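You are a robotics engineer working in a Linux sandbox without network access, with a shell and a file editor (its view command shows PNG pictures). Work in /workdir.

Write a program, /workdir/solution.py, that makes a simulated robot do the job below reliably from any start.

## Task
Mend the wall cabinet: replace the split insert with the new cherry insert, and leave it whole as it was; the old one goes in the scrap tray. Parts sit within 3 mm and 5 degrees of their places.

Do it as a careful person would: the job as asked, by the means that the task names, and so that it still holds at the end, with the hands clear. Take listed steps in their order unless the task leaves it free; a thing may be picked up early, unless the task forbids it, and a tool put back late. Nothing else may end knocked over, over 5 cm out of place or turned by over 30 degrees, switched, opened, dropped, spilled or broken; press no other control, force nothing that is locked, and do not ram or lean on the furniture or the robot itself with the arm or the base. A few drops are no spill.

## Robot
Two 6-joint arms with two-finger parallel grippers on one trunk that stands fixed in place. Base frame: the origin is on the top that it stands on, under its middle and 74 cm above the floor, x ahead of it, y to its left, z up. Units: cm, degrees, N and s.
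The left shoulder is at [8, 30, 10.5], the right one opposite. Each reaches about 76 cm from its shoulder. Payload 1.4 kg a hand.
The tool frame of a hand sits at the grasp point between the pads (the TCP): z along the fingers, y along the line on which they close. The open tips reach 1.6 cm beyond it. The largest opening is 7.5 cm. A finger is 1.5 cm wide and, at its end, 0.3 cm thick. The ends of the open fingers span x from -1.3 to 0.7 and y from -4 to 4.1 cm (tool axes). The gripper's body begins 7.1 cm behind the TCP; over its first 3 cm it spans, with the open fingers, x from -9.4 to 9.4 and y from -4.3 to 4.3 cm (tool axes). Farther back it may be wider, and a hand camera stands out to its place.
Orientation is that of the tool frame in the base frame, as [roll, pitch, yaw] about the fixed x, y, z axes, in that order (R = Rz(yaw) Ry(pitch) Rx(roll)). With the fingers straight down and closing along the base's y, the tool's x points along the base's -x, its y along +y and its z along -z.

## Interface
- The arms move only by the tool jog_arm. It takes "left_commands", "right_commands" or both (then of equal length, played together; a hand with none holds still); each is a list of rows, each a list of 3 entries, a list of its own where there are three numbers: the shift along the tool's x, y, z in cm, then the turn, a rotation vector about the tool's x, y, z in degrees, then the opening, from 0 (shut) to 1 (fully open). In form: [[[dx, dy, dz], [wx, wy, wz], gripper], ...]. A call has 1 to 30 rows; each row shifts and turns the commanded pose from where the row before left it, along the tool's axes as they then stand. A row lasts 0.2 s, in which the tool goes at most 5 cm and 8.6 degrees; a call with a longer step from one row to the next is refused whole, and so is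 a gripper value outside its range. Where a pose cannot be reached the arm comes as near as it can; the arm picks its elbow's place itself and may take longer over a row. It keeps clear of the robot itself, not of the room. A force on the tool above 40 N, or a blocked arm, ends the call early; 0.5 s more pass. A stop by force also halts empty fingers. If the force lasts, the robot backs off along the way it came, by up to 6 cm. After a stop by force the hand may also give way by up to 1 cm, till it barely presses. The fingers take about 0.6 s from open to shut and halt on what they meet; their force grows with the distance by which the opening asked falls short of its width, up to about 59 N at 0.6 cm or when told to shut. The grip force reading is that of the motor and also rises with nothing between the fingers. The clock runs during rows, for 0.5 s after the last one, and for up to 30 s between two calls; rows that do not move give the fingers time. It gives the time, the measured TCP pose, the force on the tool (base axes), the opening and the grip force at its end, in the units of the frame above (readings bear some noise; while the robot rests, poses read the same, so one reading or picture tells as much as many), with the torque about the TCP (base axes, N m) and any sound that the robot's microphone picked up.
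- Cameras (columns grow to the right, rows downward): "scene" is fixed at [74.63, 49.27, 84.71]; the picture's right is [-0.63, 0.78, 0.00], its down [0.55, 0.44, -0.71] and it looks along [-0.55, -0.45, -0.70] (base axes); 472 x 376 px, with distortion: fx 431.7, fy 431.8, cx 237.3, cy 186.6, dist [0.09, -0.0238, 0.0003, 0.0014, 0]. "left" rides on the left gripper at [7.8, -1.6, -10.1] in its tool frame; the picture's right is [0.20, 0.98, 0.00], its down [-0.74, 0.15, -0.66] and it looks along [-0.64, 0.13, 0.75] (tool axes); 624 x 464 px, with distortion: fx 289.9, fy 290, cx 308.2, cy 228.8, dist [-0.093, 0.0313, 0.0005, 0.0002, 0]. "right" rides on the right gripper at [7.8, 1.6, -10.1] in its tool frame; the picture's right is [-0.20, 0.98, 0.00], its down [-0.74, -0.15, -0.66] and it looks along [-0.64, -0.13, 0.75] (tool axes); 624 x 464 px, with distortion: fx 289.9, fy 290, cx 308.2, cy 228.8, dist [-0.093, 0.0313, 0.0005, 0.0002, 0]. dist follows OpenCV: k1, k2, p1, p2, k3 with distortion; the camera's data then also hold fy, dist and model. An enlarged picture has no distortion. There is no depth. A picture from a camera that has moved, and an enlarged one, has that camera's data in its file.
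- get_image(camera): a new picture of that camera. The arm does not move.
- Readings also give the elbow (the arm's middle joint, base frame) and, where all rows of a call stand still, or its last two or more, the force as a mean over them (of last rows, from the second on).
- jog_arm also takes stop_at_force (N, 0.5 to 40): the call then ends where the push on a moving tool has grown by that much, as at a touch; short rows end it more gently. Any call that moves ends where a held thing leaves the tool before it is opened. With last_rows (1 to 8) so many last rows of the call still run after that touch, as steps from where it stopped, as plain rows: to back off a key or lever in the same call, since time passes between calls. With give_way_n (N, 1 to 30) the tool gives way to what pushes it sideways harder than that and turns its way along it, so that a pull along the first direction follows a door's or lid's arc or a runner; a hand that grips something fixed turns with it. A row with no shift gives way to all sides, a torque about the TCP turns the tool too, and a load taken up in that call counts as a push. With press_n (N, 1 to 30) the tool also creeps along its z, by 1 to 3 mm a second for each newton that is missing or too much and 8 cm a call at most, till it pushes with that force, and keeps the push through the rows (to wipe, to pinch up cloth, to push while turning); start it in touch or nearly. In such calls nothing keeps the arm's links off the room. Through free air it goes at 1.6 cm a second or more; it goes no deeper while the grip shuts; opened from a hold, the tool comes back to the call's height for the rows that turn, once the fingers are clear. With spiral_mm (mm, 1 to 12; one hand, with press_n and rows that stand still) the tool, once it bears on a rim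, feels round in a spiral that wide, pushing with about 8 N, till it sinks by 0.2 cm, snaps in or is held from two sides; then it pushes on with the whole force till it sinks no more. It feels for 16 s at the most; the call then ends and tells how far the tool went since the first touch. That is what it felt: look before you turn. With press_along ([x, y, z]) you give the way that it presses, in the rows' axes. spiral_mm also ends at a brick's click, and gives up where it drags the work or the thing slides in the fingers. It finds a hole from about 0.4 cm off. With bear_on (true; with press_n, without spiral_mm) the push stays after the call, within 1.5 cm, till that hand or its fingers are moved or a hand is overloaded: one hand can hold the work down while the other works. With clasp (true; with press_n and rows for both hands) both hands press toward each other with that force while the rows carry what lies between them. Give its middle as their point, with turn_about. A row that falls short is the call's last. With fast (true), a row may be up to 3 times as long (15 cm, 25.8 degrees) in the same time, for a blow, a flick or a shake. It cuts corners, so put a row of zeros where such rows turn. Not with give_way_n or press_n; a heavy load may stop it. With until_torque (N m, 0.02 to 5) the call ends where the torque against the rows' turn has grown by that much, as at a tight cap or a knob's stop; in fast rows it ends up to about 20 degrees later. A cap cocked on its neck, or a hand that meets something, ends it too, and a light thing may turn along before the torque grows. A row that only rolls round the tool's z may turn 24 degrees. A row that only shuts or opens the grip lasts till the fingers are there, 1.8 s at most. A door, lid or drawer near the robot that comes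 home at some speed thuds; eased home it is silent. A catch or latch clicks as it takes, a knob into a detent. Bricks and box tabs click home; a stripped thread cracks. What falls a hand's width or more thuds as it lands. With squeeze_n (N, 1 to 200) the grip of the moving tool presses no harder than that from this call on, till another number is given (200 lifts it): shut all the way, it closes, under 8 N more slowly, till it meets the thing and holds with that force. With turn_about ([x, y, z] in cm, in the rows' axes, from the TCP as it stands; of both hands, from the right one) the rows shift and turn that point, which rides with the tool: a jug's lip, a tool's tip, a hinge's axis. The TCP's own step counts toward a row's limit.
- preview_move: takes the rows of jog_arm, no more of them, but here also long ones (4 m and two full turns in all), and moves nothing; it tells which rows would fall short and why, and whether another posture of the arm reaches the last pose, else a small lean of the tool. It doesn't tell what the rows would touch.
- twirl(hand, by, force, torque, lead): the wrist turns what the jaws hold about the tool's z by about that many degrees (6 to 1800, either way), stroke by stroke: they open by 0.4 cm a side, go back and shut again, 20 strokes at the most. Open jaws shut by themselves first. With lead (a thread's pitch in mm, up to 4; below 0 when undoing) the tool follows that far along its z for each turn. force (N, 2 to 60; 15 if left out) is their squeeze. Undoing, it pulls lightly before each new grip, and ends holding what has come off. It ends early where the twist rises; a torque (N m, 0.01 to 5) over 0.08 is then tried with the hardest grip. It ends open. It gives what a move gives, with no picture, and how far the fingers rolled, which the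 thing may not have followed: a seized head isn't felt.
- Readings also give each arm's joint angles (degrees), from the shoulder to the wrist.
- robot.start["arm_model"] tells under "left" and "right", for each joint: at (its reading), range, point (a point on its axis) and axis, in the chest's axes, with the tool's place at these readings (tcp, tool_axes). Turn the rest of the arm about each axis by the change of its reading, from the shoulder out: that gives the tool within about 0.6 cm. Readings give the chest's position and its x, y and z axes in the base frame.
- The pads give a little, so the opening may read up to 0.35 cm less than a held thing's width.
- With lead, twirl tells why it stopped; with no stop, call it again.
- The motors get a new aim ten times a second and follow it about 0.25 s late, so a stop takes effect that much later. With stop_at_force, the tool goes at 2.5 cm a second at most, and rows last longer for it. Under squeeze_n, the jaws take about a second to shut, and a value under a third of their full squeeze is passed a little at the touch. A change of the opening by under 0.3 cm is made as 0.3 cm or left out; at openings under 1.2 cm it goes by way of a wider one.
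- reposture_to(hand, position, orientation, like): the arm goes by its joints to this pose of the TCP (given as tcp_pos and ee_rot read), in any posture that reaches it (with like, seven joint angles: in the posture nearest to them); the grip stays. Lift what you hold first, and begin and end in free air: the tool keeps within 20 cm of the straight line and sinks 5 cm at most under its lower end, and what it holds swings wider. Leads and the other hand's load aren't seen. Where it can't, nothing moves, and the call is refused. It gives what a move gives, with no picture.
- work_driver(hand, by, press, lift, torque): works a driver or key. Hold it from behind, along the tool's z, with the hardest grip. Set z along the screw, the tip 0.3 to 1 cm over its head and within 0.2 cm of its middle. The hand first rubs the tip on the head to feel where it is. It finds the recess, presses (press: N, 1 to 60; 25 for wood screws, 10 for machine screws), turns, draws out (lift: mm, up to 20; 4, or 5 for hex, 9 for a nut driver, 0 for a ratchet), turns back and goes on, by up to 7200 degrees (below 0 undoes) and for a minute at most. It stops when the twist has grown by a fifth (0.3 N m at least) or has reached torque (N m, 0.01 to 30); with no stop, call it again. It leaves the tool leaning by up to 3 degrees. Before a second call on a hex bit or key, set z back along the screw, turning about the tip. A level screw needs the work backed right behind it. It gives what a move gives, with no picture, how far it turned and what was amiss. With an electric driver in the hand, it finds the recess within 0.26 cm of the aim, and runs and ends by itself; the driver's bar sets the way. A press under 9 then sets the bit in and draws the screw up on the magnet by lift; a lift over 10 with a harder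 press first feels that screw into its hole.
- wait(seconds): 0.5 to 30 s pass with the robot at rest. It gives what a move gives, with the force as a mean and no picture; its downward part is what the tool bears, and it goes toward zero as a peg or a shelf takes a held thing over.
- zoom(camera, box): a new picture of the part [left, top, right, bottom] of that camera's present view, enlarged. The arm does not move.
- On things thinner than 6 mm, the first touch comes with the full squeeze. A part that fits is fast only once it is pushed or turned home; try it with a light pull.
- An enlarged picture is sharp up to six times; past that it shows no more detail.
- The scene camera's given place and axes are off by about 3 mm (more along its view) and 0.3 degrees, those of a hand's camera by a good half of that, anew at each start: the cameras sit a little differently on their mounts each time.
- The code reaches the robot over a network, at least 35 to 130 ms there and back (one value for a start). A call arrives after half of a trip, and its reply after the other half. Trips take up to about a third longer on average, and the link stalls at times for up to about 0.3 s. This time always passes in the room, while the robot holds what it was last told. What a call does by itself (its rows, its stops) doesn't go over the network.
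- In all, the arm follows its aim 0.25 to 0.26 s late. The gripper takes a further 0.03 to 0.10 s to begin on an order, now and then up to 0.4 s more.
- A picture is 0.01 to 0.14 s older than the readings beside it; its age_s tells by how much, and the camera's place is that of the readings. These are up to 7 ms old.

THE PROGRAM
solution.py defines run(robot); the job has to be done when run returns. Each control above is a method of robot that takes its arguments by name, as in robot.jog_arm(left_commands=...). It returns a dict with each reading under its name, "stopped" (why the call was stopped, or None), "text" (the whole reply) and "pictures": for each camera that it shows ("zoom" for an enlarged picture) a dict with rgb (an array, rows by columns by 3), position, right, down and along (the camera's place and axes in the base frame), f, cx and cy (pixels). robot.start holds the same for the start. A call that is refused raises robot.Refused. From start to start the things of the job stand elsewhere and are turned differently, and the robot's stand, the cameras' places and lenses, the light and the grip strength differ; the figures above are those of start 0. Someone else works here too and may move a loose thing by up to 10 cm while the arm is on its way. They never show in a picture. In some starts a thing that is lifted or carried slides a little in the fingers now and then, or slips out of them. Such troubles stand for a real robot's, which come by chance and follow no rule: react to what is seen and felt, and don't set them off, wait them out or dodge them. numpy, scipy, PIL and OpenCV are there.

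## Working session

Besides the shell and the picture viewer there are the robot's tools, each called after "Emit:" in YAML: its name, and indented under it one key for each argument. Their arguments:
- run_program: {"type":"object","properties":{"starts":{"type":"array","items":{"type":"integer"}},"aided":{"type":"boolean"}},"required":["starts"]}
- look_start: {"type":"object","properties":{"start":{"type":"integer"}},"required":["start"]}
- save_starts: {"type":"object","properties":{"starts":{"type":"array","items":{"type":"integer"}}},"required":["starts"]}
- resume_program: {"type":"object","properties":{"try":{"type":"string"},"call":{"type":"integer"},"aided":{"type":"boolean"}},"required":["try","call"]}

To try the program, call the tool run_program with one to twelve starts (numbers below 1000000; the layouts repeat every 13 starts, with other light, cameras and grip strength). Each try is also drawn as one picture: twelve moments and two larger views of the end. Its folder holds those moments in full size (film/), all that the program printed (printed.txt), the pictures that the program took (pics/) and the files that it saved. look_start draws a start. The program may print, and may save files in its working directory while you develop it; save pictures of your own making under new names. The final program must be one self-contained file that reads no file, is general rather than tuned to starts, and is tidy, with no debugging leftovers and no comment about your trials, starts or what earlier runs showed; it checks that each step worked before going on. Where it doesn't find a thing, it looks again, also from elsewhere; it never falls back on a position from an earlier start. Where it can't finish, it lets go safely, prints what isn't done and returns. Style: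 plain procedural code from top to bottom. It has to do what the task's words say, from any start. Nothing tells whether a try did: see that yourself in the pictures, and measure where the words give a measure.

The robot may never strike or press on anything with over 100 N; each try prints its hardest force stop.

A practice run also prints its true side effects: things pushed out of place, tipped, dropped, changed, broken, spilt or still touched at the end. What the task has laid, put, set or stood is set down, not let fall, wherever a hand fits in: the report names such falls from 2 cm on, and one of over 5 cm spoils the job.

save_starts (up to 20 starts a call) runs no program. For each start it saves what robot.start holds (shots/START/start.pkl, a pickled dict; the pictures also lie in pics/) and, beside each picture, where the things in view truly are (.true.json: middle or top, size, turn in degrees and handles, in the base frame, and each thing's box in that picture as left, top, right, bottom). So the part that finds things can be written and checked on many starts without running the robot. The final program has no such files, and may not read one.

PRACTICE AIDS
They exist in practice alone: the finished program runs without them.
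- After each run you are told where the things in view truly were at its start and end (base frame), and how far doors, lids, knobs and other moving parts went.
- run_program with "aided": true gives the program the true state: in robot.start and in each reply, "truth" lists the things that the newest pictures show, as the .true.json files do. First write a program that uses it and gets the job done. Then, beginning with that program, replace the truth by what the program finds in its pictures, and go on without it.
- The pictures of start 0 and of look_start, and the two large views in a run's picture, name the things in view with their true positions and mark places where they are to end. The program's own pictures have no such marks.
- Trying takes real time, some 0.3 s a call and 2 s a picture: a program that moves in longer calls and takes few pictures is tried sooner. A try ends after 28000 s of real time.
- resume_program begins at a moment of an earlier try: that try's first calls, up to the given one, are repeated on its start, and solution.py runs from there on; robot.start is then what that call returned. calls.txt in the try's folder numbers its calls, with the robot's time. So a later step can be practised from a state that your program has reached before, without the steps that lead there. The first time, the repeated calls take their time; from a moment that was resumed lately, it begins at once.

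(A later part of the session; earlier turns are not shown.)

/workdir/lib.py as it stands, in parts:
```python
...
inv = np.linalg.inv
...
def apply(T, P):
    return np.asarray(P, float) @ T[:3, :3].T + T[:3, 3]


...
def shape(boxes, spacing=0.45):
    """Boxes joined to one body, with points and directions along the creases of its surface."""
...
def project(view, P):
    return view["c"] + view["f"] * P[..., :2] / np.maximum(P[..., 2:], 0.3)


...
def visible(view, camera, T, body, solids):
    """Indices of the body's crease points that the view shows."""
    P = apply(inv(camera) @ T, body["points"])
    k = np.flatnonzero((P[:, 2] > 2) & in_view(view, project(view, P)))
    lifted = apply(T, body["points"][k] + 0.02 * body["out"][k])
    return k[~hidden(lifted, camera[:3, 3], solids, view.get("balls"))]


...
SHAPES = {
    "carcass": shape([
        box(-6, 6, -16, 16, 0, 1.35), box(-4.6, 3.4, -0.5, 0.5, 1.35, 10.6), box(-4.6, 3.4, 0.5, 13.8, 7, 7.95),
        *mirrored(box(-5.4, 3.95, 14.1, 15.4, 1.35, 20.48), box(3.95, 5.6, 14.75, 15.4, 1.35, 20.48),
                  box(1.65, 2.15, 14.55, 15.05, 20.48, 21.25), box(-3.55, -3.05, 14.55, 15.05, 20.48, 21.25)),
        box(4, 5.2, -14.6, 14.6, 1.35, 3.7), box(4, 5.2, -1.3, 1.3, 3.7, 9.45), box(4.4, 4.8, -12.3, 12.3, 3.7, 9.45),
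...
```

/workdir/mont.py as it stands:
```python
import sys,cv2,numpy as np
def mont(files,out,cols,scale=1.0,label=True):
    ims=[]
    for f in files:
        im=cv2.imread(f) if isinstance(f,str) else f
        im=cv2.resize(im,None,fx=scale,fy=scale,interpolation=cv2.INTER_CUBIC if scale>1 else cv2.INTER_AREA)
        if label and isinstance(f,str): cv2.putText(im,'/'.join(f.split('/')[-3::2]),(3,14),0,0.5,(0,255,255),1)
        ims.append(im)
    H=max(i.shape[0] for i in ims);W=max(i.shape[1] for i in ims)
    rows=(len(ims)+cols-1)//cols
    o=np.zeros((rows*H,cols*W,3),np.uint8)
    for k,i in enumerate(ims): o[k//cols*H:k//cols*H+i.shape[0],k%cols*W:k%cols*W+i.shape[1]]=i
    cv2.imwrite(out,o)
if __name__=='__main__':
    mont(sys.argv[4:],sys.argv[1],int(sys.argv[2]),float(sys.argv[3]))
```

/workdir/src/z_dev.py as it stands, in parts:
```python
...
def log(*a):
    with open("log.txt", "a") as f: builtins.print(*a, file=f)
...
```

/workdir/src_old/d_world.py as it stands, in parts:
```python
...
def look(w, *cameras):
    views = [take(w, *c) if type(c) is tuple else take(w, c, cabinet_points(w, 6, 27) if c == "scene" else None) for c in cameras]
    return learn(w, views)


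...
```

Emit:
run_program:
  starts: [1,8,102]

```text
start 1: the program ran to its end; ended at 311 s after 112 calls; force stops 0; side effects: wc insert split on the floor; picture: runs/016_start1/film.png
truly, at the start (base frame, cm): wall cabinet carcass middle [16.2, -1.0, 10.7], turned 83.0 degrees; long rail middle [20.8, -1.6, 2.2], turned 83.0 degrees; long rail middle [20.8, -1.6, 19.6], turned 83.0 degrees; tenoned rail middle [20.8, -1.6, 10.9], turned 83.0 degrees; long stile middle [19.2, -14.7, 10.9], turned -97.0 degrees; short muntin middle [20.8, -1.6, 6.6], turned 83.0 degrees; long stile middle [22.4, 11.5, 10.9], turned 83.0 degrees; short muntin middle [20.8, -1.6, 15.2], turned 83.0 degrees; cherry insert middle [20.0, -8.1, 6.5], turned 83.0 degrees; cherry insert middle [21.6, 4.9, 6.5], turned 83.0 degrees; cherry insert middle [20.0, -8.1, 15.1], turned 83.0 degrees; cherry insert middle [29.0, 27.2, 3.7], turned 90.0 degrees; cabinet top board middle [16.2, -1.0, 22.4], turned 83.0 degrees; split insert middle [21.6, 4.9, 15.1], turned 83.0 degrees; scrap tray top [21.7, 41.5, 0.4], turned 90.0 degrees; scrap tray middle [21.7, 41.5, 1.1], turned 90.0 degrees
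truly, at the end (base frame, cm): wall cabinet carcass middle [29.6, -5.9, 10.7], turned 36.0 degrees; long rail middle [32.3, -9.6, 2.2], turned 36.0 degrees; long rail middle [21.0, -48.5, 1.8], turned 9.0 degrees; tenoned rail middle [32.3, -9.6, 10.9], turned 36.0 degrees; long stile middle [21.6, -17.4, 10.9], turned -144.0 degrees; short muntin middle [32.3, -9.6, 6.6], turned 36.0 degrees; long stile middle [43.0, -1.9, 10.9], turned 35.0 degrees; short muntin middle [19.8, -53.5, 1.8], turned -88.0 degrees; cherry insert middle [27.0, -13.5, 6.5], turned 36.0 degrees; cherry insert middle [37.7, -5.8, 6.5], turned 36.0 degrees; cherry insert middle [27.3, -13.2, 15.1], turned 36.0 degrees; cherry insert middle [29.0, 27.2, 3.7], turned 90.0 degrees; shelf unit middle [34.6, -1.5, 5.8], turned 36.0 degrees; cabinet top board middle [17.6, -51.5, 1.9], turned 1.0 degrees; split insert middle [34.9, 61.8, -73.8], turned -46.0 degrees; scrap tray top [21.7, 41.5, 0.4], turned 90.0 degrees
   SOUND c75 heard thud, thud, thud
Trying again: the left hand finds no grip on the left insert
Trying again: the left hand finds no grip on the left insert
Trying again: the left hand finds no grip on the left insert
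FAILED lay the split insert in the tray ring handling of the above exception, another exception occurred:

Traceback (most recent call last):
  File "solution.py", line 1558, in run
    try: step(w)
         ~~~~^^^
  File "solution.py", line 1446, in scrap_split_insert
    move_part(w, hand, name, lambda: [], lambda: lay_in_tray(w, hand, name))
    ~~~~~~~~~^^^^^^^^^^^^^^^^^^^^^^^^^^^^^^^^^^^^^^^^^^^^^^^^^^^^^^^^^^^^^^^
  File "solution.py", line 1417, in move_part
    glide(w, hand, [shifted(tool(w, hand), (0, 0, 4))])
    ~~~~~^^^^^^^^^^^^^^^^^^^^^^^^^^^^^^^^^^^^^^^^^^^^^^
  File "solution.py", line 264, in glide
    raise Setback("the %s arm cannot reach that far" % hand)
<run_path>.Setback: the left arm cannot reach that far

start 8: the program ran to its end; ended at 352 s after 157 calls; force stops 0; side effects: wc stile1 on the floor; wc insert split on the floor; picture: runs/016_start8/film.png
truly, at the start (base frame, cm): wall cabinet carcass middle [17.7, -0.5, 10.7], turned 67.0 degrees; long rail middle [21.9, -2.3, 2.2], turned 67.0 degrees; tenoned rail middle [21.9, -2.3, 10.9], turned 67.0 degrees; long stile middle [16.6, -14.4, 10.9], turned -113.0 degrees; short muntin middle [21.9, -2.3, 6.6], turned 67.0 degrees; long stile middle [27.1, 9.8, 10.9], turned 67.0 degrees; short muntin middle [21.9, -2.3, 15.2], turned 67.0 degrees; cherry insert middle [19.3, -8.3, 6.5], turned 67.0 degrees; cherry insert middle [24.5, 3.7, 6.5], turned 67.0 degrees; cherry insert middle [19.3, -8.3, 15.1], turned 67.0 degrees; cherry insert middle [34.0, 27.2, 3.7], turned 90.0 degrees; cabinet top board middle [17.7, -0.5, 22.4], turned 67.0 degrees; split insert middle [24.5, 3.7, 15.1], turned 67.0 degrees; scrap tray top [26.7, 41.5, 0.4], turned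 90.0 degrees; scrap tray middle [26.7, 41.5, 1.1], turned 90.0 degrees; cotton rag middle [62.0, -68.5, 14.3], its own corners [[74.4, -55.6, 14.1], [50.3, -55.8, 14.2], [49.8, -81.3, 14.1], [74.5, -81.4, 14.2]], 96% lying open
truly, at the end (base frame, cm): wall cabinet carcass middle [34.9, -11.6, 10.7], turned 3.0 degrees; long rail middle [35.2, -16.4, 2.3], turned 3.0 degrees; long rail middle [22.8, -47.2, 3.7], turned -3.0 degrees; tenoned rail middle [35.4, -19.6, 10.9], turned 1.0 degrees; long stile middle [22.1, -20.0, 10.6], turned -177.0 degrees; short muntin middle [35.6, -18.1, 6.9], turned 2.0 degrees; long stile middle [62.9, -11.6, -73.4], turned -55.0 degrees; short muntin middle [20.2, -49.1, 1.8], turned 50.0 degrees; cherry insert middle [28.7, -18.2, 6.4], turned 3.0 degrees; cherry insert middle [42.2, -17.6, 6.4], turned 3.0 degrees; cherry insert middle [29.2, -21.3, 14.6], turned 1.0 degrees; cherry insert middle [34.0, 27.2, 3.7], turned 90.0 degrees; shelf unit middle [41.6, -10.6, 5.8], turned 3.0 degrees; cabinet top board middle [18.6, -48.3, 1.9], turned 0.0 degrees; split insert middle [36.8, -84.1, -73.8], turned -85.0 degrees; scrap tray top [26.7, 41.5, 0.4], turned 90.0 degrees
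   SOUND c73 heard thud, thud, thud, thud
Trying again: the carcass is not where it was
Trying again: the carcass is not where it was
Trying again: the carcass is not where it was
Trying again: the carcass is not where it was
Trying again: the carcass is not where it was
Trying again: the carcass is not where it was
FAILED lay the split insert in the tray Traceback (most recent call last):
  File "solution.py", line 1558, in run
    try: step(w)
         ~~~~^^^
  File "solution.py", line 1446, in scrap_split_insert
    move_part(w, hand, name, lambda: [], lambda: lay_in_tray(w, hand, name))
    ~~~~~~~~~^^^^^^^^^^^^^^^^^^^^^^^^^^^^^^^^^^^^^^^^^^^^^^^^^^^^^^^^^^^^^^^
  File "solution.py", line 1418, in move_part
    raise Trouble("the %s could not be brought to its place" % name)
<run_path>.Trouble: the left insert could not be brought to its place

start 102: the program ran to its end; ended at 569 s after 344 calls; force stops 0; side effects: none; picture: runs/016_start102/film.png
truly, at the start (base frame, cm): wall cabinet carcass middle [15.8, 2.7, 10.7], turned 79.0 degrees; long rail middle [20.3, 1.8, 2.2], turned 79.0 degrees; long rail middle [20.3, 1.8, 19.6], turned 79.0 degrees; tenoned rail middle [20.3, 1.8, 10.9], turned 79.0 degrees; short muntin middle [20.3, 1.8, 6.6], turned 79.0 degrees; long stile middle [22.9, 14.8, 10.9], turned 79.0 degrees; short muntin middle [20.3, 1.8, 15.2], turned 79.0 degrees; cherry insert middle [19.0, -4.6, 6.5], turned 79.0 degrees; cherry insert middle [21.6, 8.2, 6.5], turned 79.0 degrees; cherry insert middle [19.0, -4.6, 15.1], turned 79.0 degrees; cherry insert middle [34.0, 27.2, 3.7], turned 90.0 degrees; cabinet top board middle [15.8, 2.7, 22.4], turned 79.0 degrees; split insert middle [21.6, 8.2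, 15.1], turned 79.0 degrees; scrap tray top [26.7, 41.5, 0.4], turned 90.0 degrees; scrap tray middle [26.7, 41.5, 1.1], turned 90.0 degrees; cotton rag middle [62.0, -68.5, 14.3], its own corners [[74.4, -55.6, 14.1], [50.3, -55.8, 14.2], [49.8, -81.3, 14.1], [74.5, -81.4, 14.2]], 96% lying open
truly, at the end (base frame, cm): wall cabinet carcass middle [15.8, 2.4, 10.7], turned 78.0 degrees; long rail middle [20.3, 1.5, 2.2], turned 78.0 degrees; long rail middle [20.4, 1.5, 19.6], turned 78.0 degrees; tenoned rail middle [20.3, 1.5, 10.9], turned 78.0 degrees; long stile middle [17.7, -11.5, 10.9], turned -102.0 degrees; short muntin middle [20.3, 1.5, 6.6], turned 79.0 degrees; long stile middle [23.0, 14.4, 10.9], turned 78.0 degrees; short muntin middle [20.3, 1.5, 15.2], turned 79.0 degrees; cherry insert middle [19.0, -4.9, 6.5], turned 78.0 degrees; cherry insert middle [21.6, 7.9, 6.5], turned 78.0 degrees; cherry insert middle [19.0, -4.9, 15.1], turned 78.0 degrees; cherry insert middle [21.6, 7.8, 15.1], turned 78.0 degrees; cabinet top board middle [15.8, 2.4, 22.4], turned 78.0 degrees; split insert middle [26.7, 40.8, 0.6], turned 179.0 degrees; scrap tray top [26.8, 41.8, 0.4], turned 89.0 degrees; scrap tray middle [26.8, 41.8, 1.1], turned 89.0 degrees
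DONE
```

```bash
cd /workdir; wc -l src/*.py solution.py; sed -n '/== step 1/,/Trying/p' runs/016_start1/log.txt | cut -c1-200; sed -n '/== step 1/,/Trying/p' runs/016_start8/log.txt | cut -c1-200
```

```text
   193 src/a_base.py
   252 src/b_motion.py
   256 src/c_vision.py
   213 src/d_world.py
   208 src/e_find.py
   296 src/f_hand.py
    67 src/g_job.py
    29 src/x_collect.py
    11 src/x_fric.py
    46 src/x_open.py
    69 src/x_two.py
    77 src/z_dev.py
  1562 solution.py
  3279 total
== step 1 call 25 t 93.8
   plan_grip ('board', array([4.6, 0. , 2.8]), 48, array([39., 30.]))
   bare_place [ 18. -51.   0.   0.   0. -90.]
   plan_grip ('board', array([4.6, 0. , 2.8]), 48, array([39., 30.]))
   plan_grip ('board', array([4.6, 0. , 2.8]), 48, array([39., 30., 24., 24.]))
 L007 t138 c33 2.5s L1007/0.82(0.2,0.4) R168/0.79(0.1,0.2) S1139/0.83 | car867/0.84 boa769/0.83 rai94/0.97 rac181/0.62 tra90/0.71 nin28/0.85
 L008 t151 c44 4.8s L1244/0.75(0.2,0.2) R100/0.85(0.1,0.1) S1345/0.84 | car1042/0.81 boa729/0.80 rai290/0.80 rac203/0.62 tra94/0.81 nin33/0.86
   hold board [-0.    0.02 -0.11 -0.18 -0.14  0.11] gap 1.17
 L009 t176 c51 1.6s R97/0.73(0.1,0.1) S159/0.90 | car27/0.46 boa229/0.88
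   hold board [-0.06 -0.14  0.07  0.15 -0.26 -0.01] gap 1.17
   release ('board', 'c56')
 L010 t187 c58 0.9s R168/0.46(0.2,0.7) S181/0.85 | car27/0.46 boa322/0.68
== step 2 call 58 t 187.2
   plan_grip ('rail', array([0. , 0. , 1.7]), 33, array([31., 18., 37., 32.]))
 L011 t205 c66 2.6s L1006/0.84(0.0,0.1) R703/0.63(0.3,0.3) S1067/0.84 | car1401/0.80 boa105/0.90 rai448/0.85 rac238/0.52 tra91/0.82 nin44/0.78
 L012 t214 c74 4.6s L1190/0.77(0.1,0.1) R636/0.65(0.1,0.3) S1528/0.82 | car1523/0.80 boa105/0.90 rai430/0.86 lin133/0.79 rin109/0.83 rac243/0.61 tra100/0.77 nin39/0.86
   hold rail [0.03 0.01 0.04 0.25 0.   0.11] gap 1.17
   SOUND c75 heard thud, thud, thud
 L013 t237 c81 1.7s R195/0.37(0.2,0.2) S170/0.80 | boa283/0.52 rai82/0.74
   hold rail [  0.08   0.05   0.01 -13.08   0.35   0.52] gap 1.17
 L014 t237 c83 0.8s R205/0.23(0.1,0.1) S177/0.63 | car27/0.01 boa262/0.45 rai92/0.42
   release ('rail', 'c89')
 L015 t257 c91 0.9s R246/0.59(0.2,0.2) S192/0.64 | car27/0.02 boa277/0.90 rai133/0.13
== step 3 call 91 t 256.8
   plan_grip ('left insert', array([0., 0., 5.]), 39, array([36., 14.]))
   plan_grip ('left insert', array([0., 0., 5.]), 39, array([36., 14.]))
 L016 t293 c102 2.3s L712/0.25(1.1,0.9) R1270/0.17(0.3,0.2) S924/0.37 | car1184/0.11 boa41/0.10 rai12/0.07 lin163/0.23 rin132/0.16 rac440/0.50 tra160/0.82 nin76/0.76
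   sweep [(0.74, 30.0, -5.7, -54.4), (0.56, 30.5, -6.3, -47.4), (0.49, 28.8, -5.3, -47.4)]
 L017 t293 c105 2.0s L1082/0.63(0.4,0.2) R868/0.63(0.3,0.5) S628/0.68 | car1229/0.68 boa108/0.90 rai55/0.31 lin138/0.18 rin108/0.79 rac298/0.68 tra98/0.73 nin54/0.82
   seek ('carcass', np.True_, array([ 29.94,  -5.43,  -0.  ,   0.01,   0.  , -54.53]))
Trying again: the left hand finds no grip on the left insert
== step 1 call 21 t 65.2
   plan_grip ('board', array([4.6, 0. , 2.8]), 48, array([38., 30.]))
   bare_place [ 19. -48.   0.   0.   0. -90.]
   plan_grip ('board', array([4.6, 0. , 2.8]), 48, array([38., 30.]))
   plan_grip ('board', array([4.6, 0. , 2.8]), 48, array([38., 30., 27., 28.]))
 L007 t112 c30 3.1s L574/0.72(0.1,0.1) R171/0.70(0.1,0.2) S939/0.84 | car571/0.83 boa616/0.77 rac340/0.78 tra15/0.94 nin80/0.62
 L008 t126 c41 5.1s L692/0.66(0.1,0.1) R94/0.86(0.2,0.5) S979/0.79 | car648/0.67 boa518/0.84 rai79/0.81 rac341/0.77 tra15/0.94 nin86/0.63
   hold board [ 0.04  0.04 -0.17 -0.51 -0.47  0.04] gap 1.18
 L009 t152 c48 2.0s R113/0.59(0.2,0.1) S411/0.70 | car98/0.63 boa379/0.70 rai22/0.81
   hold board [-0.37  0.05  0.14  0.54 -0.24 -0.24] gap 1.18
   release ('board', 'c53')
 L010 t163 c55 1.1s R166/0.27(0.2,0.4) S412/0.73 | car109/0.67 boa433/0.59 rai12/0.75
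== step 2 call 55 t 162.9
   plan_grip ('rail', array([0. , 0. , 1.7]), 33, array([29., 16., 31., 32.]))
 L011 t179 c62 3.1s L723/0.71(0.0,0.1) R680/0.64(0.2,0.1) S939/0.75 | car1140/0.67 boa134/0.76 rai322/0.82 rac419/0.77 tra46/0.51 nin82/0.70
 L012 t192 c72 5.0s L806/0.71(0.0,0.0) R712/0.56(0.1,0.1) S1078/0.82 | car1170/0.71 boa134/0.71 rai255/0.75 lin77/0.75 rin84/0.73 rac412/0.80 tra46/0.49 nin74/0.68
   hold rail [ 0.15 -0.13 -0.05 -0.14  0.36  0.16] gap 1.18
   SOUND c73 heard thud, thud, thud, thud
 L013 t214 c79 1.8s R112/0.50(0.1,0.2) S369/0.80 | car21/0.15 boa316/0.85 rai143/0.55
   hold rail [ 0.06  0.1   0.53 -9.55 -0.13  1.08] gap 1.18
 L014 t214 c81 0.9s R110/0.51(0.1,0.2) S442/0.55 | car110/0.11 boa282/0.76 rai129/0.53
   release ('rail', 'c86')
 L015 t229 c88 1.1s R249/0.70(0.2,0.8) S463/0.58 | car110/0.12 boa407/0.84 rai164/0.53
== step 3 call 88 t 228.9
   plan_grip ('left insert', array([0., 0., 5.]), 48, array([23.,  1.]))
   plan_grip ('left insert', array([0., 0., 5.]), 48, array([23.,  1.]))
 L016 t266 c99 2.3s L766/0.37(0.8,2.3) R1338/0.25(0.4,0.7) S788/0.07 | car1278/0.15 boa126/0.23 rai65/0.31 lin172/0.10 rin152/0.11 rac188/0.66 tra139/0.51 nin61/0.84
   sweep [(0.83, 34.8, 10.6, 0.4), (0.65, 35.1, 1.3, 6.3), (0.64, 35.3, 0.1, 6.9)]
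   seek ('carcass', np.False_, array([ 17.94,  -0.42,  -0.  ,   0.  ,   0.  , -23.5 ]))
Trying again: the carcass is not where it was
```

View /workdir/runs/016_start1/film.png

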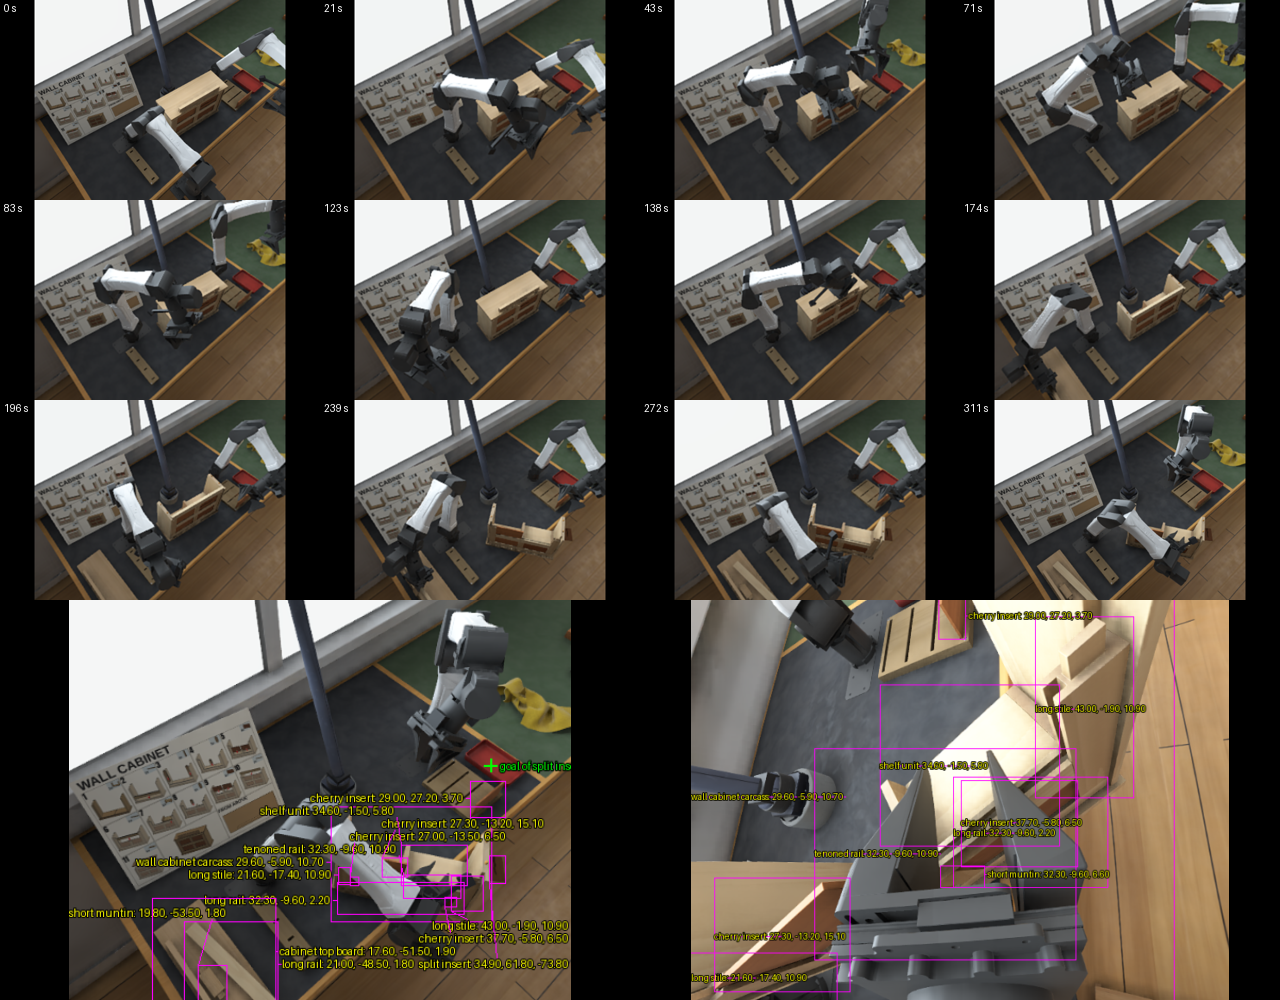

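```bash
cd /workdir && cat > lk.py <<'EOF'
"""lk.py run look... [-o] : montage of a look's views (with -o: overlay)"""
import sys,pickle,cv2,numpy as np,lib as S,dbg
from mont import mont
def load(run,n):
    blob,poses=pickle.load(open(f'/workdir/runs/{run}/look{int(n):03d}.pkl','rb'));w,views=pickle.loads(blob)
    for v in views:
        v['rgb']=cv2.imdecode(v['rgb'],1);v['free']=cv2.imdecode(v['free'],0)>0
        v['tone']=cv2.GaussianBlur(np.log(v['rgb'].astype(np.float32)+25),(0,0),.7)
    return w,views,poses
def over(w,v,poses,scale):
    im=cv2.resize(v['rgb'][:,:,::-1],None,fx=scale,fy=scale,interpolation=cv2.INTER_CUBIC)
    bodies={n:S.SHAPES[t['kind']] for n,t in w['things'].items()};solids=[(poses[n],b['boxes']) for n,b in bodies.items()];cam=poses[v['camera']]
    for n,b in bodies.items():
        c={'carcass':(0,255,0),'board':(255,0,255),'rail':(255,128,0),'insert':(0,0,255)}.get(w['things'][n]['kind'],(0,255,255))
        k=S.visible(v,cam,poses[n],b,solids)
        for u in (S.project(v,S.apply(S.inv(cam)@poses[n],b['points'][k]))+.5)*scale-.5: cv2.circle(im,tuple((u*16).astype(int)),12,c,-1,cv2.LINE_AA,4)
    return im
if __name__=='__main__':
    a=[x for x in sys.argv[1:] if x[0]!='-'];ims=[];run=a[0]
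    for n in a[1:]:
        if '_' in n: run=n;continue
        n,_,sel=n.partition(':');w,views,poses=load(run,n)
        for i,v in enumerate(views):
            if sel and str(i) not in sel: continue
            s=min(660/v['rgb'].shape[1],520/v['rgb'].shape[0])
            ims.append(over(w,v,poses,s) if '-o' in sys.argv else cv2.resize(v['rgb'][:,:,::-1],None,fx=s,fy=s,interpolation=cv2.INTER_CUBIC))
    mont(ims,'/workdir/v/m.png',min(3,len(ims)) if len(ims)!=4 else 2)
EOF
python3 lk.py 016_start1 12 016_start8 12
```

```text
(no output)
```

View /workdir/v/m.png

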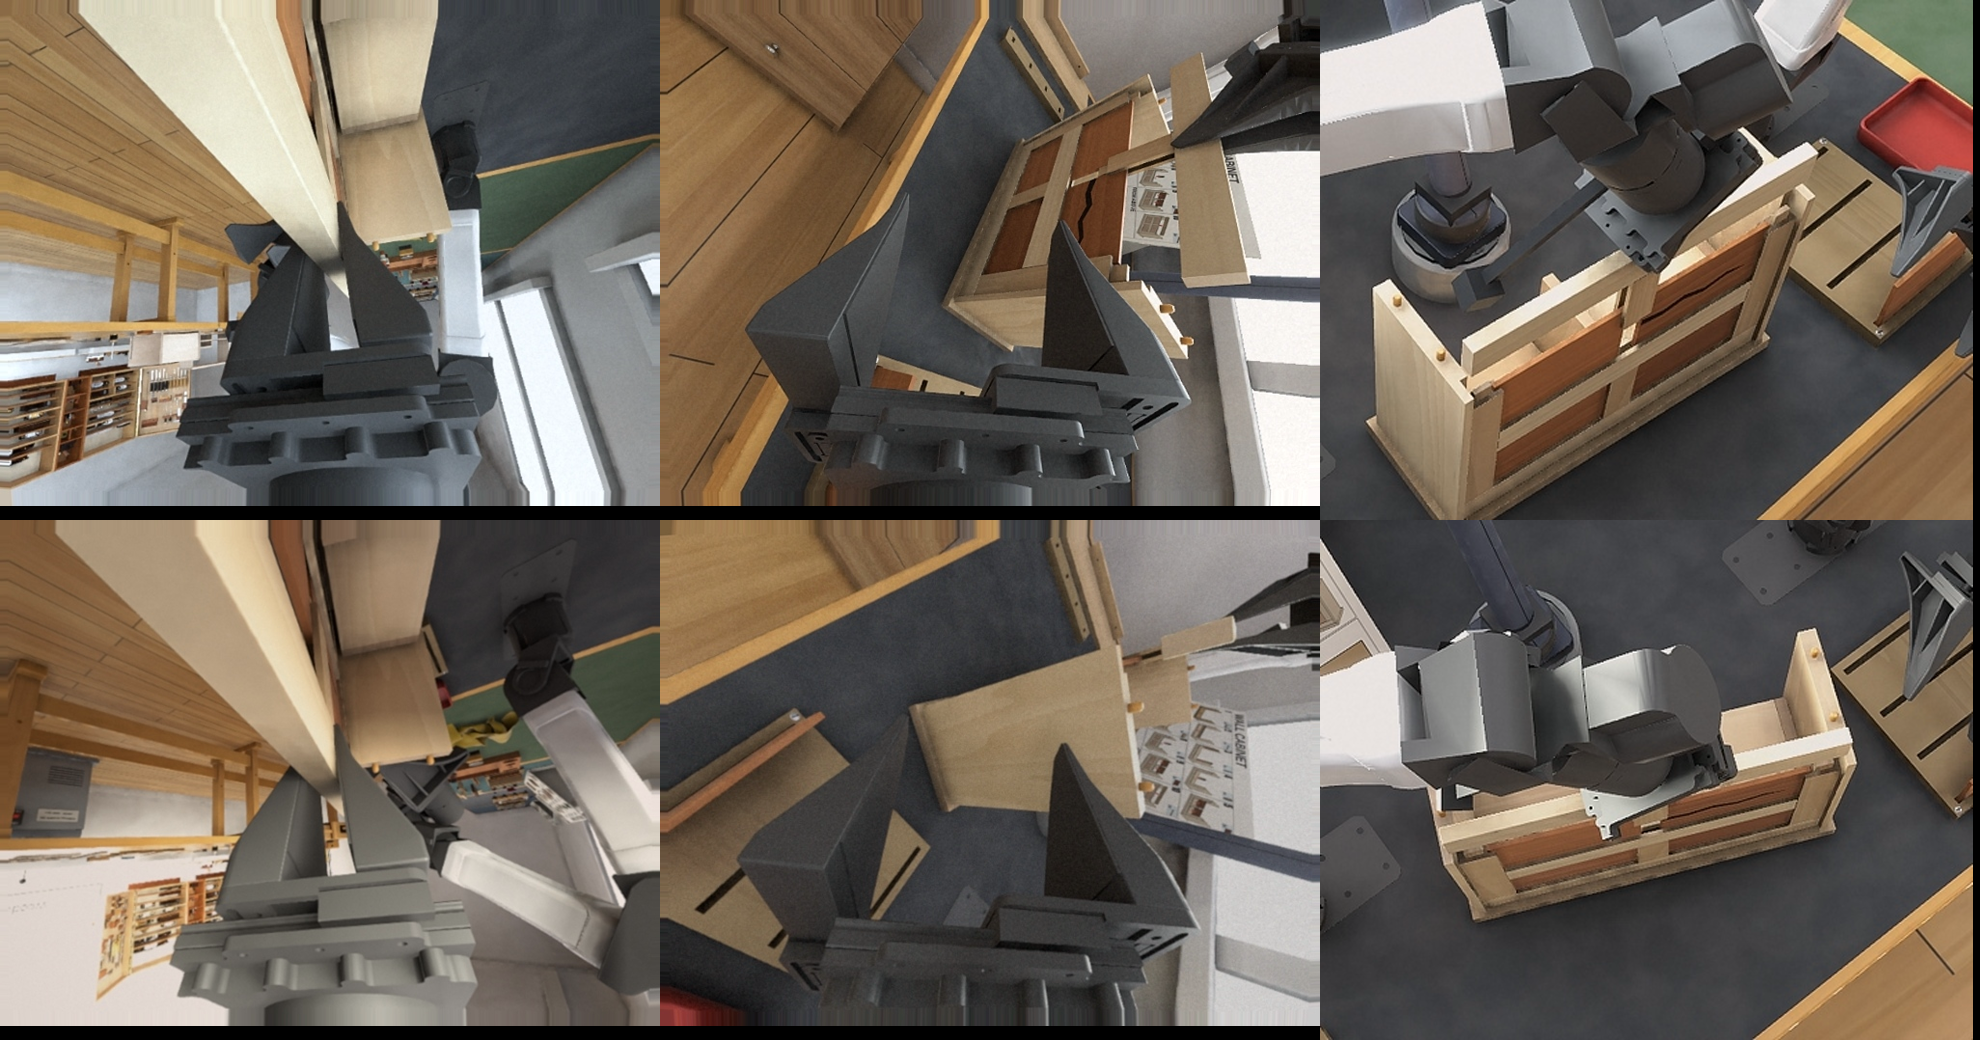

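```bash
cd /workdir && sed -n '/== step 1/,$p' runs/016_start102/log.txt | sed 's/ rac[0-9/.]*//; s/ tra[0-9/.]*//; s/array//g' | cut -c1-170
```

```text
== step 1 call 21 t 62.0
   plan_grip ('board', ([4.6, 0. , 2.8]), 48, ([45., 37.]))
   bare_place [ 20. -51.   0.   0.   0. -90.]
   plan_grip ('board', ([4.6, 0. , 2.8]), 48, ([45., 37.]))
   plan_grip ('board', ([4.6, 0. , 2.8]), 48, ([45., 37., 25., 25.]))
 L007 t109 c29 3.3s L1114/0.72(0.1,0.3) R178/0.77(0.1,0.1) S1194/0.79 | car940/0.74 boa840/0.71 rai113/0.93 nin37/0.69
 L008 t122 c39 5.1s L1275/0.67(0.2,0.1) R87/0.90(0.2,0.2) S1395/0.84 | car1082/0.70 boa691/0.71 rai392/0.87 nin27/0.83
   hold board [-0.17  0.01  0.01 -0.48 -0.25  0.08] gap 1.18
 L009 t149 c46 1.9s R91/0.76(0.6,1.2) S290/0.85 | car15/0.66 boa365/0.84
   hold board [ 0.06  0.25 -0.38 -0.32  0.44 -0.12] gap 1.18
   release ('board', 'c51')
 L010 t159 c53 0.9s R165/0.40(0.1,0.3) S307/0.88 | boa472/0.71
== step 2 call 53 t 159.1
   plan_grip ('rail', ([0. , 0. , 1.7]), 33, ([36., 23., 37., 37.]))
 L011 t178 c62 2.6s L1055/0.68(0.1,0.1) R674/0.65(0.2,0.2) S1099/0.80 | car1435/0.69 boa45/0.42 rai503/0.76 nin75/0.60
 L012 t190 c72 4.5s L1226/0.71(0.1,0.1) R621/0.63(0.0,0.3) S1418/0.87 | car1499/0.75 boa46/0.56 rai508/0.77 lin133/0.79 rin120/0.72 nin18/0.88
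   hold rail [-0.05 -0.04 -0.    0.18  0.05  0.12] gap 1.18
 L013 t212 c78 1.8s R245/0.73(0.6,0.7) S502/0.85 | boa549/0.84 rai190/0.71
   hold rail [ 0.02  0.04 -0.07 -0.29 -0.11  0.03] gap 1.18
 L014 t212 c80 0.9s R243/0.73(0.0,0.0) S493/0.85 | boa549/0.84 rai187/0.72
   release ('rail', 'c86')
 L015 t224 c88 1.0s R264/0.71(0.0,0.2) S462/0.86 | boa538/0.82 rai188/0.78
== step 3 call 88 t 224.0
   plan_grip ('left insert', ([0. , 0. , 5.4]), 51, ([25.,  8.]))
   plan_grip ('left insert', ([0. , 0. , 5.4]), 51, ([25.,  8.]))
 L016 t254 c98 2.3s L545/0.66(0.6,0.3) R662/0.75(0.1,0.4) S1099/0.79 | car926/0.76 boa74/0.73 rai39/0.45 lin154/0.76 rin95/0.92 nin50/0.86
 L017 t267 c108 3.7s L623/0.69(0.1,0.3) R827/0.72(0.1,0.2) S1087/0.82 | car779/0.75 boa35/0.71 rai19/0.48 lin291/0.75 rin135/0.92 nin37/0.86
   hold left insert [ 0.33  0.02  0.06  0.21  0.26 -0.06] gap 0.32
 L018 t282 c114 1.8s L426/0.48(0.1,0.3) S825/0.76 | car73/0.85 lin222/0.77 nin203/0.72
   hold left insert [ 0.01  0.03  0.03 -0.05 -0.36  0.11] gap 0.32
 L019 t282 c116 1.2s L401/0.51(0.1,0.1) S1088/0.80 | car127/0.87 lin205/0.75 nin220/0.72
 L020 t296 c124 1.8s L301/0.61(0.2,0.3) S1057/0.80 | car115/0.87 lin106/0.98 nin185/0.75
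== step 4 call 124 t 296.2
   plan_grip ('new insert', ([0., 0., 5.]), 39, ([15.,  0., 24.,  2.]))
 L021 t308 c130 1.2s L886/0.67(0.2,0.2) S1203/0.80 | car801/0.72 boa25/0.61 rai15/0.30 lin38/0.99 nin158/0.81
 L022 t319 c138 2.3s L1067/0.67(0.2,0.1) S1000/0.78 | car624/0.69 boa62/0.72 rai31/0.10 lin44/0.99 nin167/0.91
   hold new insert [ 0.14 -0.04  0.05 -0.13  0.36 -0.28] gap 0.34
 L023 t327 c143 3.5s L702/0.72(0.2,0.3) R860/0.73(0.0,0.1) S1012/0.82 | car877/0.76 boa30/0.81 rai17/0.74 lin28/0.98 rin131/0.86 nin268/0.78
   hold new insert [-0.06 -0.05  0.1   0.35  0.18  0.02] gap 0.34
 L024 t332 c150 2.8s L1409/0.77(0.1,0.3) R1289/0.73(0.1,0.1) S1255/0.85 | car1681/0.77 boa127/0.92 rai73/0.82 rin173/0.93 nin405/0.79
   peer [ 0.01 -0.29  8.32  0.01  0.27 -0.37]
 L025 t337 c157 2.8s L1335/0.77(0.1,0.2) R1276/0.75(0.1,0.1) S1249/0.86 | car1656/0.77 boa125/0.90 rai70/0.81 rin140/0.93 nin406/0.80
   peer [-0.04  0.06  7.92  0.15  0.43 -0.24]
 L026 t337 c163 2.8s L1297/0.77(0.0,0.1) R1276/0.74(0.1,0.1) S1254/0.85 | car1659/0.77 boa125/0.90 rai70/0.78 rin140/0.94 nin405/0.79
   peer [-0.04  0.07  7.91  0.13  0.42 -0.21]
 L027 t345 c170 2.8s L1295/0.76(0.0,0.0) R1257/0.74(0.0,0.0) S1239/0.86 | car1634/0.76 boa118/0.90 rai67/0.82 rin124/0.93 nin418/0.80
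   peer [ 0.14 -0.05  6.8  -0.26 -0.14 -0.03]
 L028 t350 c177 2.7s L1248/0.76(0.1,0.2) R1243/0.75(0.0,0.1) S1240/0.85 | car1611/0.76 boa111/0.91 rai63/0.82 rin113/0.96 nin412/0.79
   peer [ 0.09  0.16  6.64  0.08 -0.14  0.43]
 L029 t354 c184 2.7s L1232/0.77(0.0,0.2) R1263/0.74(0.0,0.0) S1228/0.86 | car1630/0.76 boa116/0.91 rai67/0.83 rin109/0.95 nin413/0.80
   peer [-0.06  0.    6.63  0.12 -0.14  0.19]
 L030 t359 c191 2.8s L1031/0.79(0.0,0.1) R1226/0.75(0.0,0.1) S1203/0.86 | car1526/0.77 boa117/0.91 rai68/0.83 rin101/0.94 nin372/0.84
   peer [-0.02 -0.06  5.38  0.27  0.31  0.06]
 L031 t365 c198 2.5s L22/0.82(0.1,0.1) R871/0.81(0.0,0.1) S1105/0.86 | car880/0.84 rin99/0.97 nin114/0.86
   peer [-0.04 -0.08  0.14  0.06  0.18 -0.15]
   release ('new insert', 'c201')
 L032 t372 c207 2.5s L1284/0.78(0.1,0.2) R979/0.78(0.0,0.1) S1117/0.86 | car1284/0.82 boa257/0.90 rai125/0.82 rin163/0.94 nin281/0.82
   peer [-0.03 -0.03 -0.05 -0.06  0.04 -0.32]
== step 5 call 207 t 371.9
   plan_grip ('rail', ([0. , 0. , 1.7]), 33, ([36., 23.]))
   plan_grip ('rail', ([0. , 0. , 1.7]), 33, ([37., 36., 36., 23.]))
 L033 t404 c216 0.7s R263/0.75(0.0,0.2) S464/0.88 | boa538/0.85 rai189/0.78
 L034 t414 c225 1.7s R223/0.70(0.0,0.1) S502/0.85 | car13/0.92 boa527/0.83 rai185/0.74
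   hold rail [ 0.01 -0.09 -0.08 -0.07 -0.01 -0.  ] gap 1.18
 L035 t431 c232 4.3s L1310/0.67(0.1,0.2) R599/0.66(0.1,0.2) S1396/0.88 | car1393/0.75 boa88/0.74 rai476/0.77 rin121/0.90 nin148/0.78
   hold rail [-0.   -0.18  0.1   0.12  0.06  0.02] gap 1.18
 L036 t437 c238 2.9s L2250/0.74(0.1,0.2) R629/0.64(0.1,0.1) S1419/0.87 | car1749/0.74 boa200/0.64 rai712/0.79 rin190/0.90 nin175/0.89
   peer [ 0.01  0.06  2.99 -0.62  0.79 -0.09]
 L037 t442 c244 3.0s L2197/0.77(0.1,0.1) R614/0.66(0.1,0.2) S1415/0.87 | car1745/0.74 boa201/0.80 rai701/0.80 rin190/0.96 nin163/0.96
   peer [-0.06  0.06  2.72 -0.24  0.52 -0.01]
 L038 t442 c249 2.9s L2192/0.77(0.0,0.1) R620/0.65(0.0,0.0) S1410/0.87 | car1744/0.75 boa202/0.78 rai701/0.80 rin192/0.95 nin163/0.95
   peer [-0.06  0.07  2.72 -0.25  0.75  0.01]
 L039 t450 c255 3.0s L2149/0.77(0.0,0.1) R586/0.65(0.1,0.2) S1393/0.87 | car1723/0.75 boa202/0.79 rai678/0.81 rin171/0.95 nin160/0.95
   peer [-0.06  0.09  1.99  1.4   0.4   0.08]
 L040 t455 c261 2.8s L2148/0.77(0.1,0.1) R591/0.67(0.1,0.1) S1390/0.87 | car1720/0.75 boa202/0.78 rai688/0.81 rin171/0.95 nin160/0.94
   peer [-0.04  0.08  1.93  1.71 -0.27  0.13]
 L041 t459 c267 2.9s L2147/0.75(0.0,0.0) R600/0.64(0.1,0.5) S1356/0.86 | car1716/0.75 boa203/0.77 rai678/0.74 rin156/0.93 nin158/0.94
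   peer [ 0.    0.08  1.71  2.5  -0.17  0.35]
 L042 t465 c273 2.7s L1786/0.75(0.1,0.1) R580/0.65(0.1,0.3) S1230/0.86 | car1772/0.73 boa203/0.78 rai622/0.84
   peer [ 0.06  0.1   0.08 -0.07 -0.51  0.01]
   release ('rail', 'c276')
 L043 t472 c281 2.6s L1925/0.76(0.0,0.1) R619/0.70(0.0,0.1) S1241/0.85 | car1777/0.74 boa203/0.80 rai765/0.84
   peer [ 0.    0.04  0.01 -0.03  0.75 -0.09]
== step 6 call 281 t 472.3
   plan_grip ('board', ([4.6, 0. , 2.8]), 48, ([25., 25., 43., 37.]))
 L044 t493 c288 0.7s R171/0.77(0.1,0.2) S286/0.88 | boa457/0.84
 L045 t502 c296 2.0s R85/0.85(0.2,0.2) S308/0.91 | car26/0.92 boa366/0.90
   hold board [ 0.24 -0.07  0.03  0.01 -0.37 -0.27] gap 1.18
 L046 t523 c304 4.6s L1332/0.68(0.0,0.1) R81/0.87(0.1,0.2) S1336/0.85 | car931/0.77 boa766/0.72 rai345/0.89
   hold board [-0.24 -0.38  0.03  0.01  0.09  0.36] gap 1.18
 L047 t530 c310 2.7s L2351/0.73(0.0,0.1) R82/0.89(0.0,0.2) S1486/0.87 | car1338/0.78 boa1165/0.75 rai588/0.88
   peer [-0.11  0.16  2.16  0.14  0.06  0.08]
 L048 t534 c316 2.6s L2386/0.76(0.1,0.0) R82/0.88(0.2,0.4) S1469/0.87 | car1295/0.79 boa1223/0.75 rai568/0.91
   peer [-0.09  0.06  1.67  0.05  0.22  0.06]
 L049 t534 c321 2.7s L2423/0.75(0.1,0.1) R80/0.32(0.0,0.1) S1467/0.87 | car1296/0.78 boa1224/0.73 rai562/0.90
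   peer [-0.08  0.04  1.67  0.02  0.33  0.1 ]
 L050 t542 c327 2.6s L2254/0.78(0.0,0.1) R79/0.32(0.0,0.1) S1399/0.81 | car1261/0.80 boa1247/0.72 rai332/0.91
   peer [ 0.01 -0.04  1.19 -0.04  0.1   0.1 ]
 L051 t546 c333 2.5s L1952/0.75(0.0,0.1) R81/0.39(0.1,0.0) S1357/0.84 | car1114/0.82 boa1217/0.71 rai175/0.89
   peer [ 0.01 -0.07  0.19  0.29  0.13  0.12]
   release ('board', 'c336')
 L052 t555 c341 2.6s L2022/0.74(0.1,0.1) R166/0.79(0.1,0.4) S1380/0.83 | car1100/0.82 boa1401/0.73 rai171/0.90
   peer [-0.06  0.    0.02 -0.05  0.26 -0.02]
== step 7 call 341 t 554.6
== step end call 344 t 568.6
DONE
{'carcass': [15.8, 3.0, -0.0, -11.6], 'tray': [26.9, 42.4, 0.0, -91.2], 'rack': [26.6, 27.7, 0.0, -0.0]}
```

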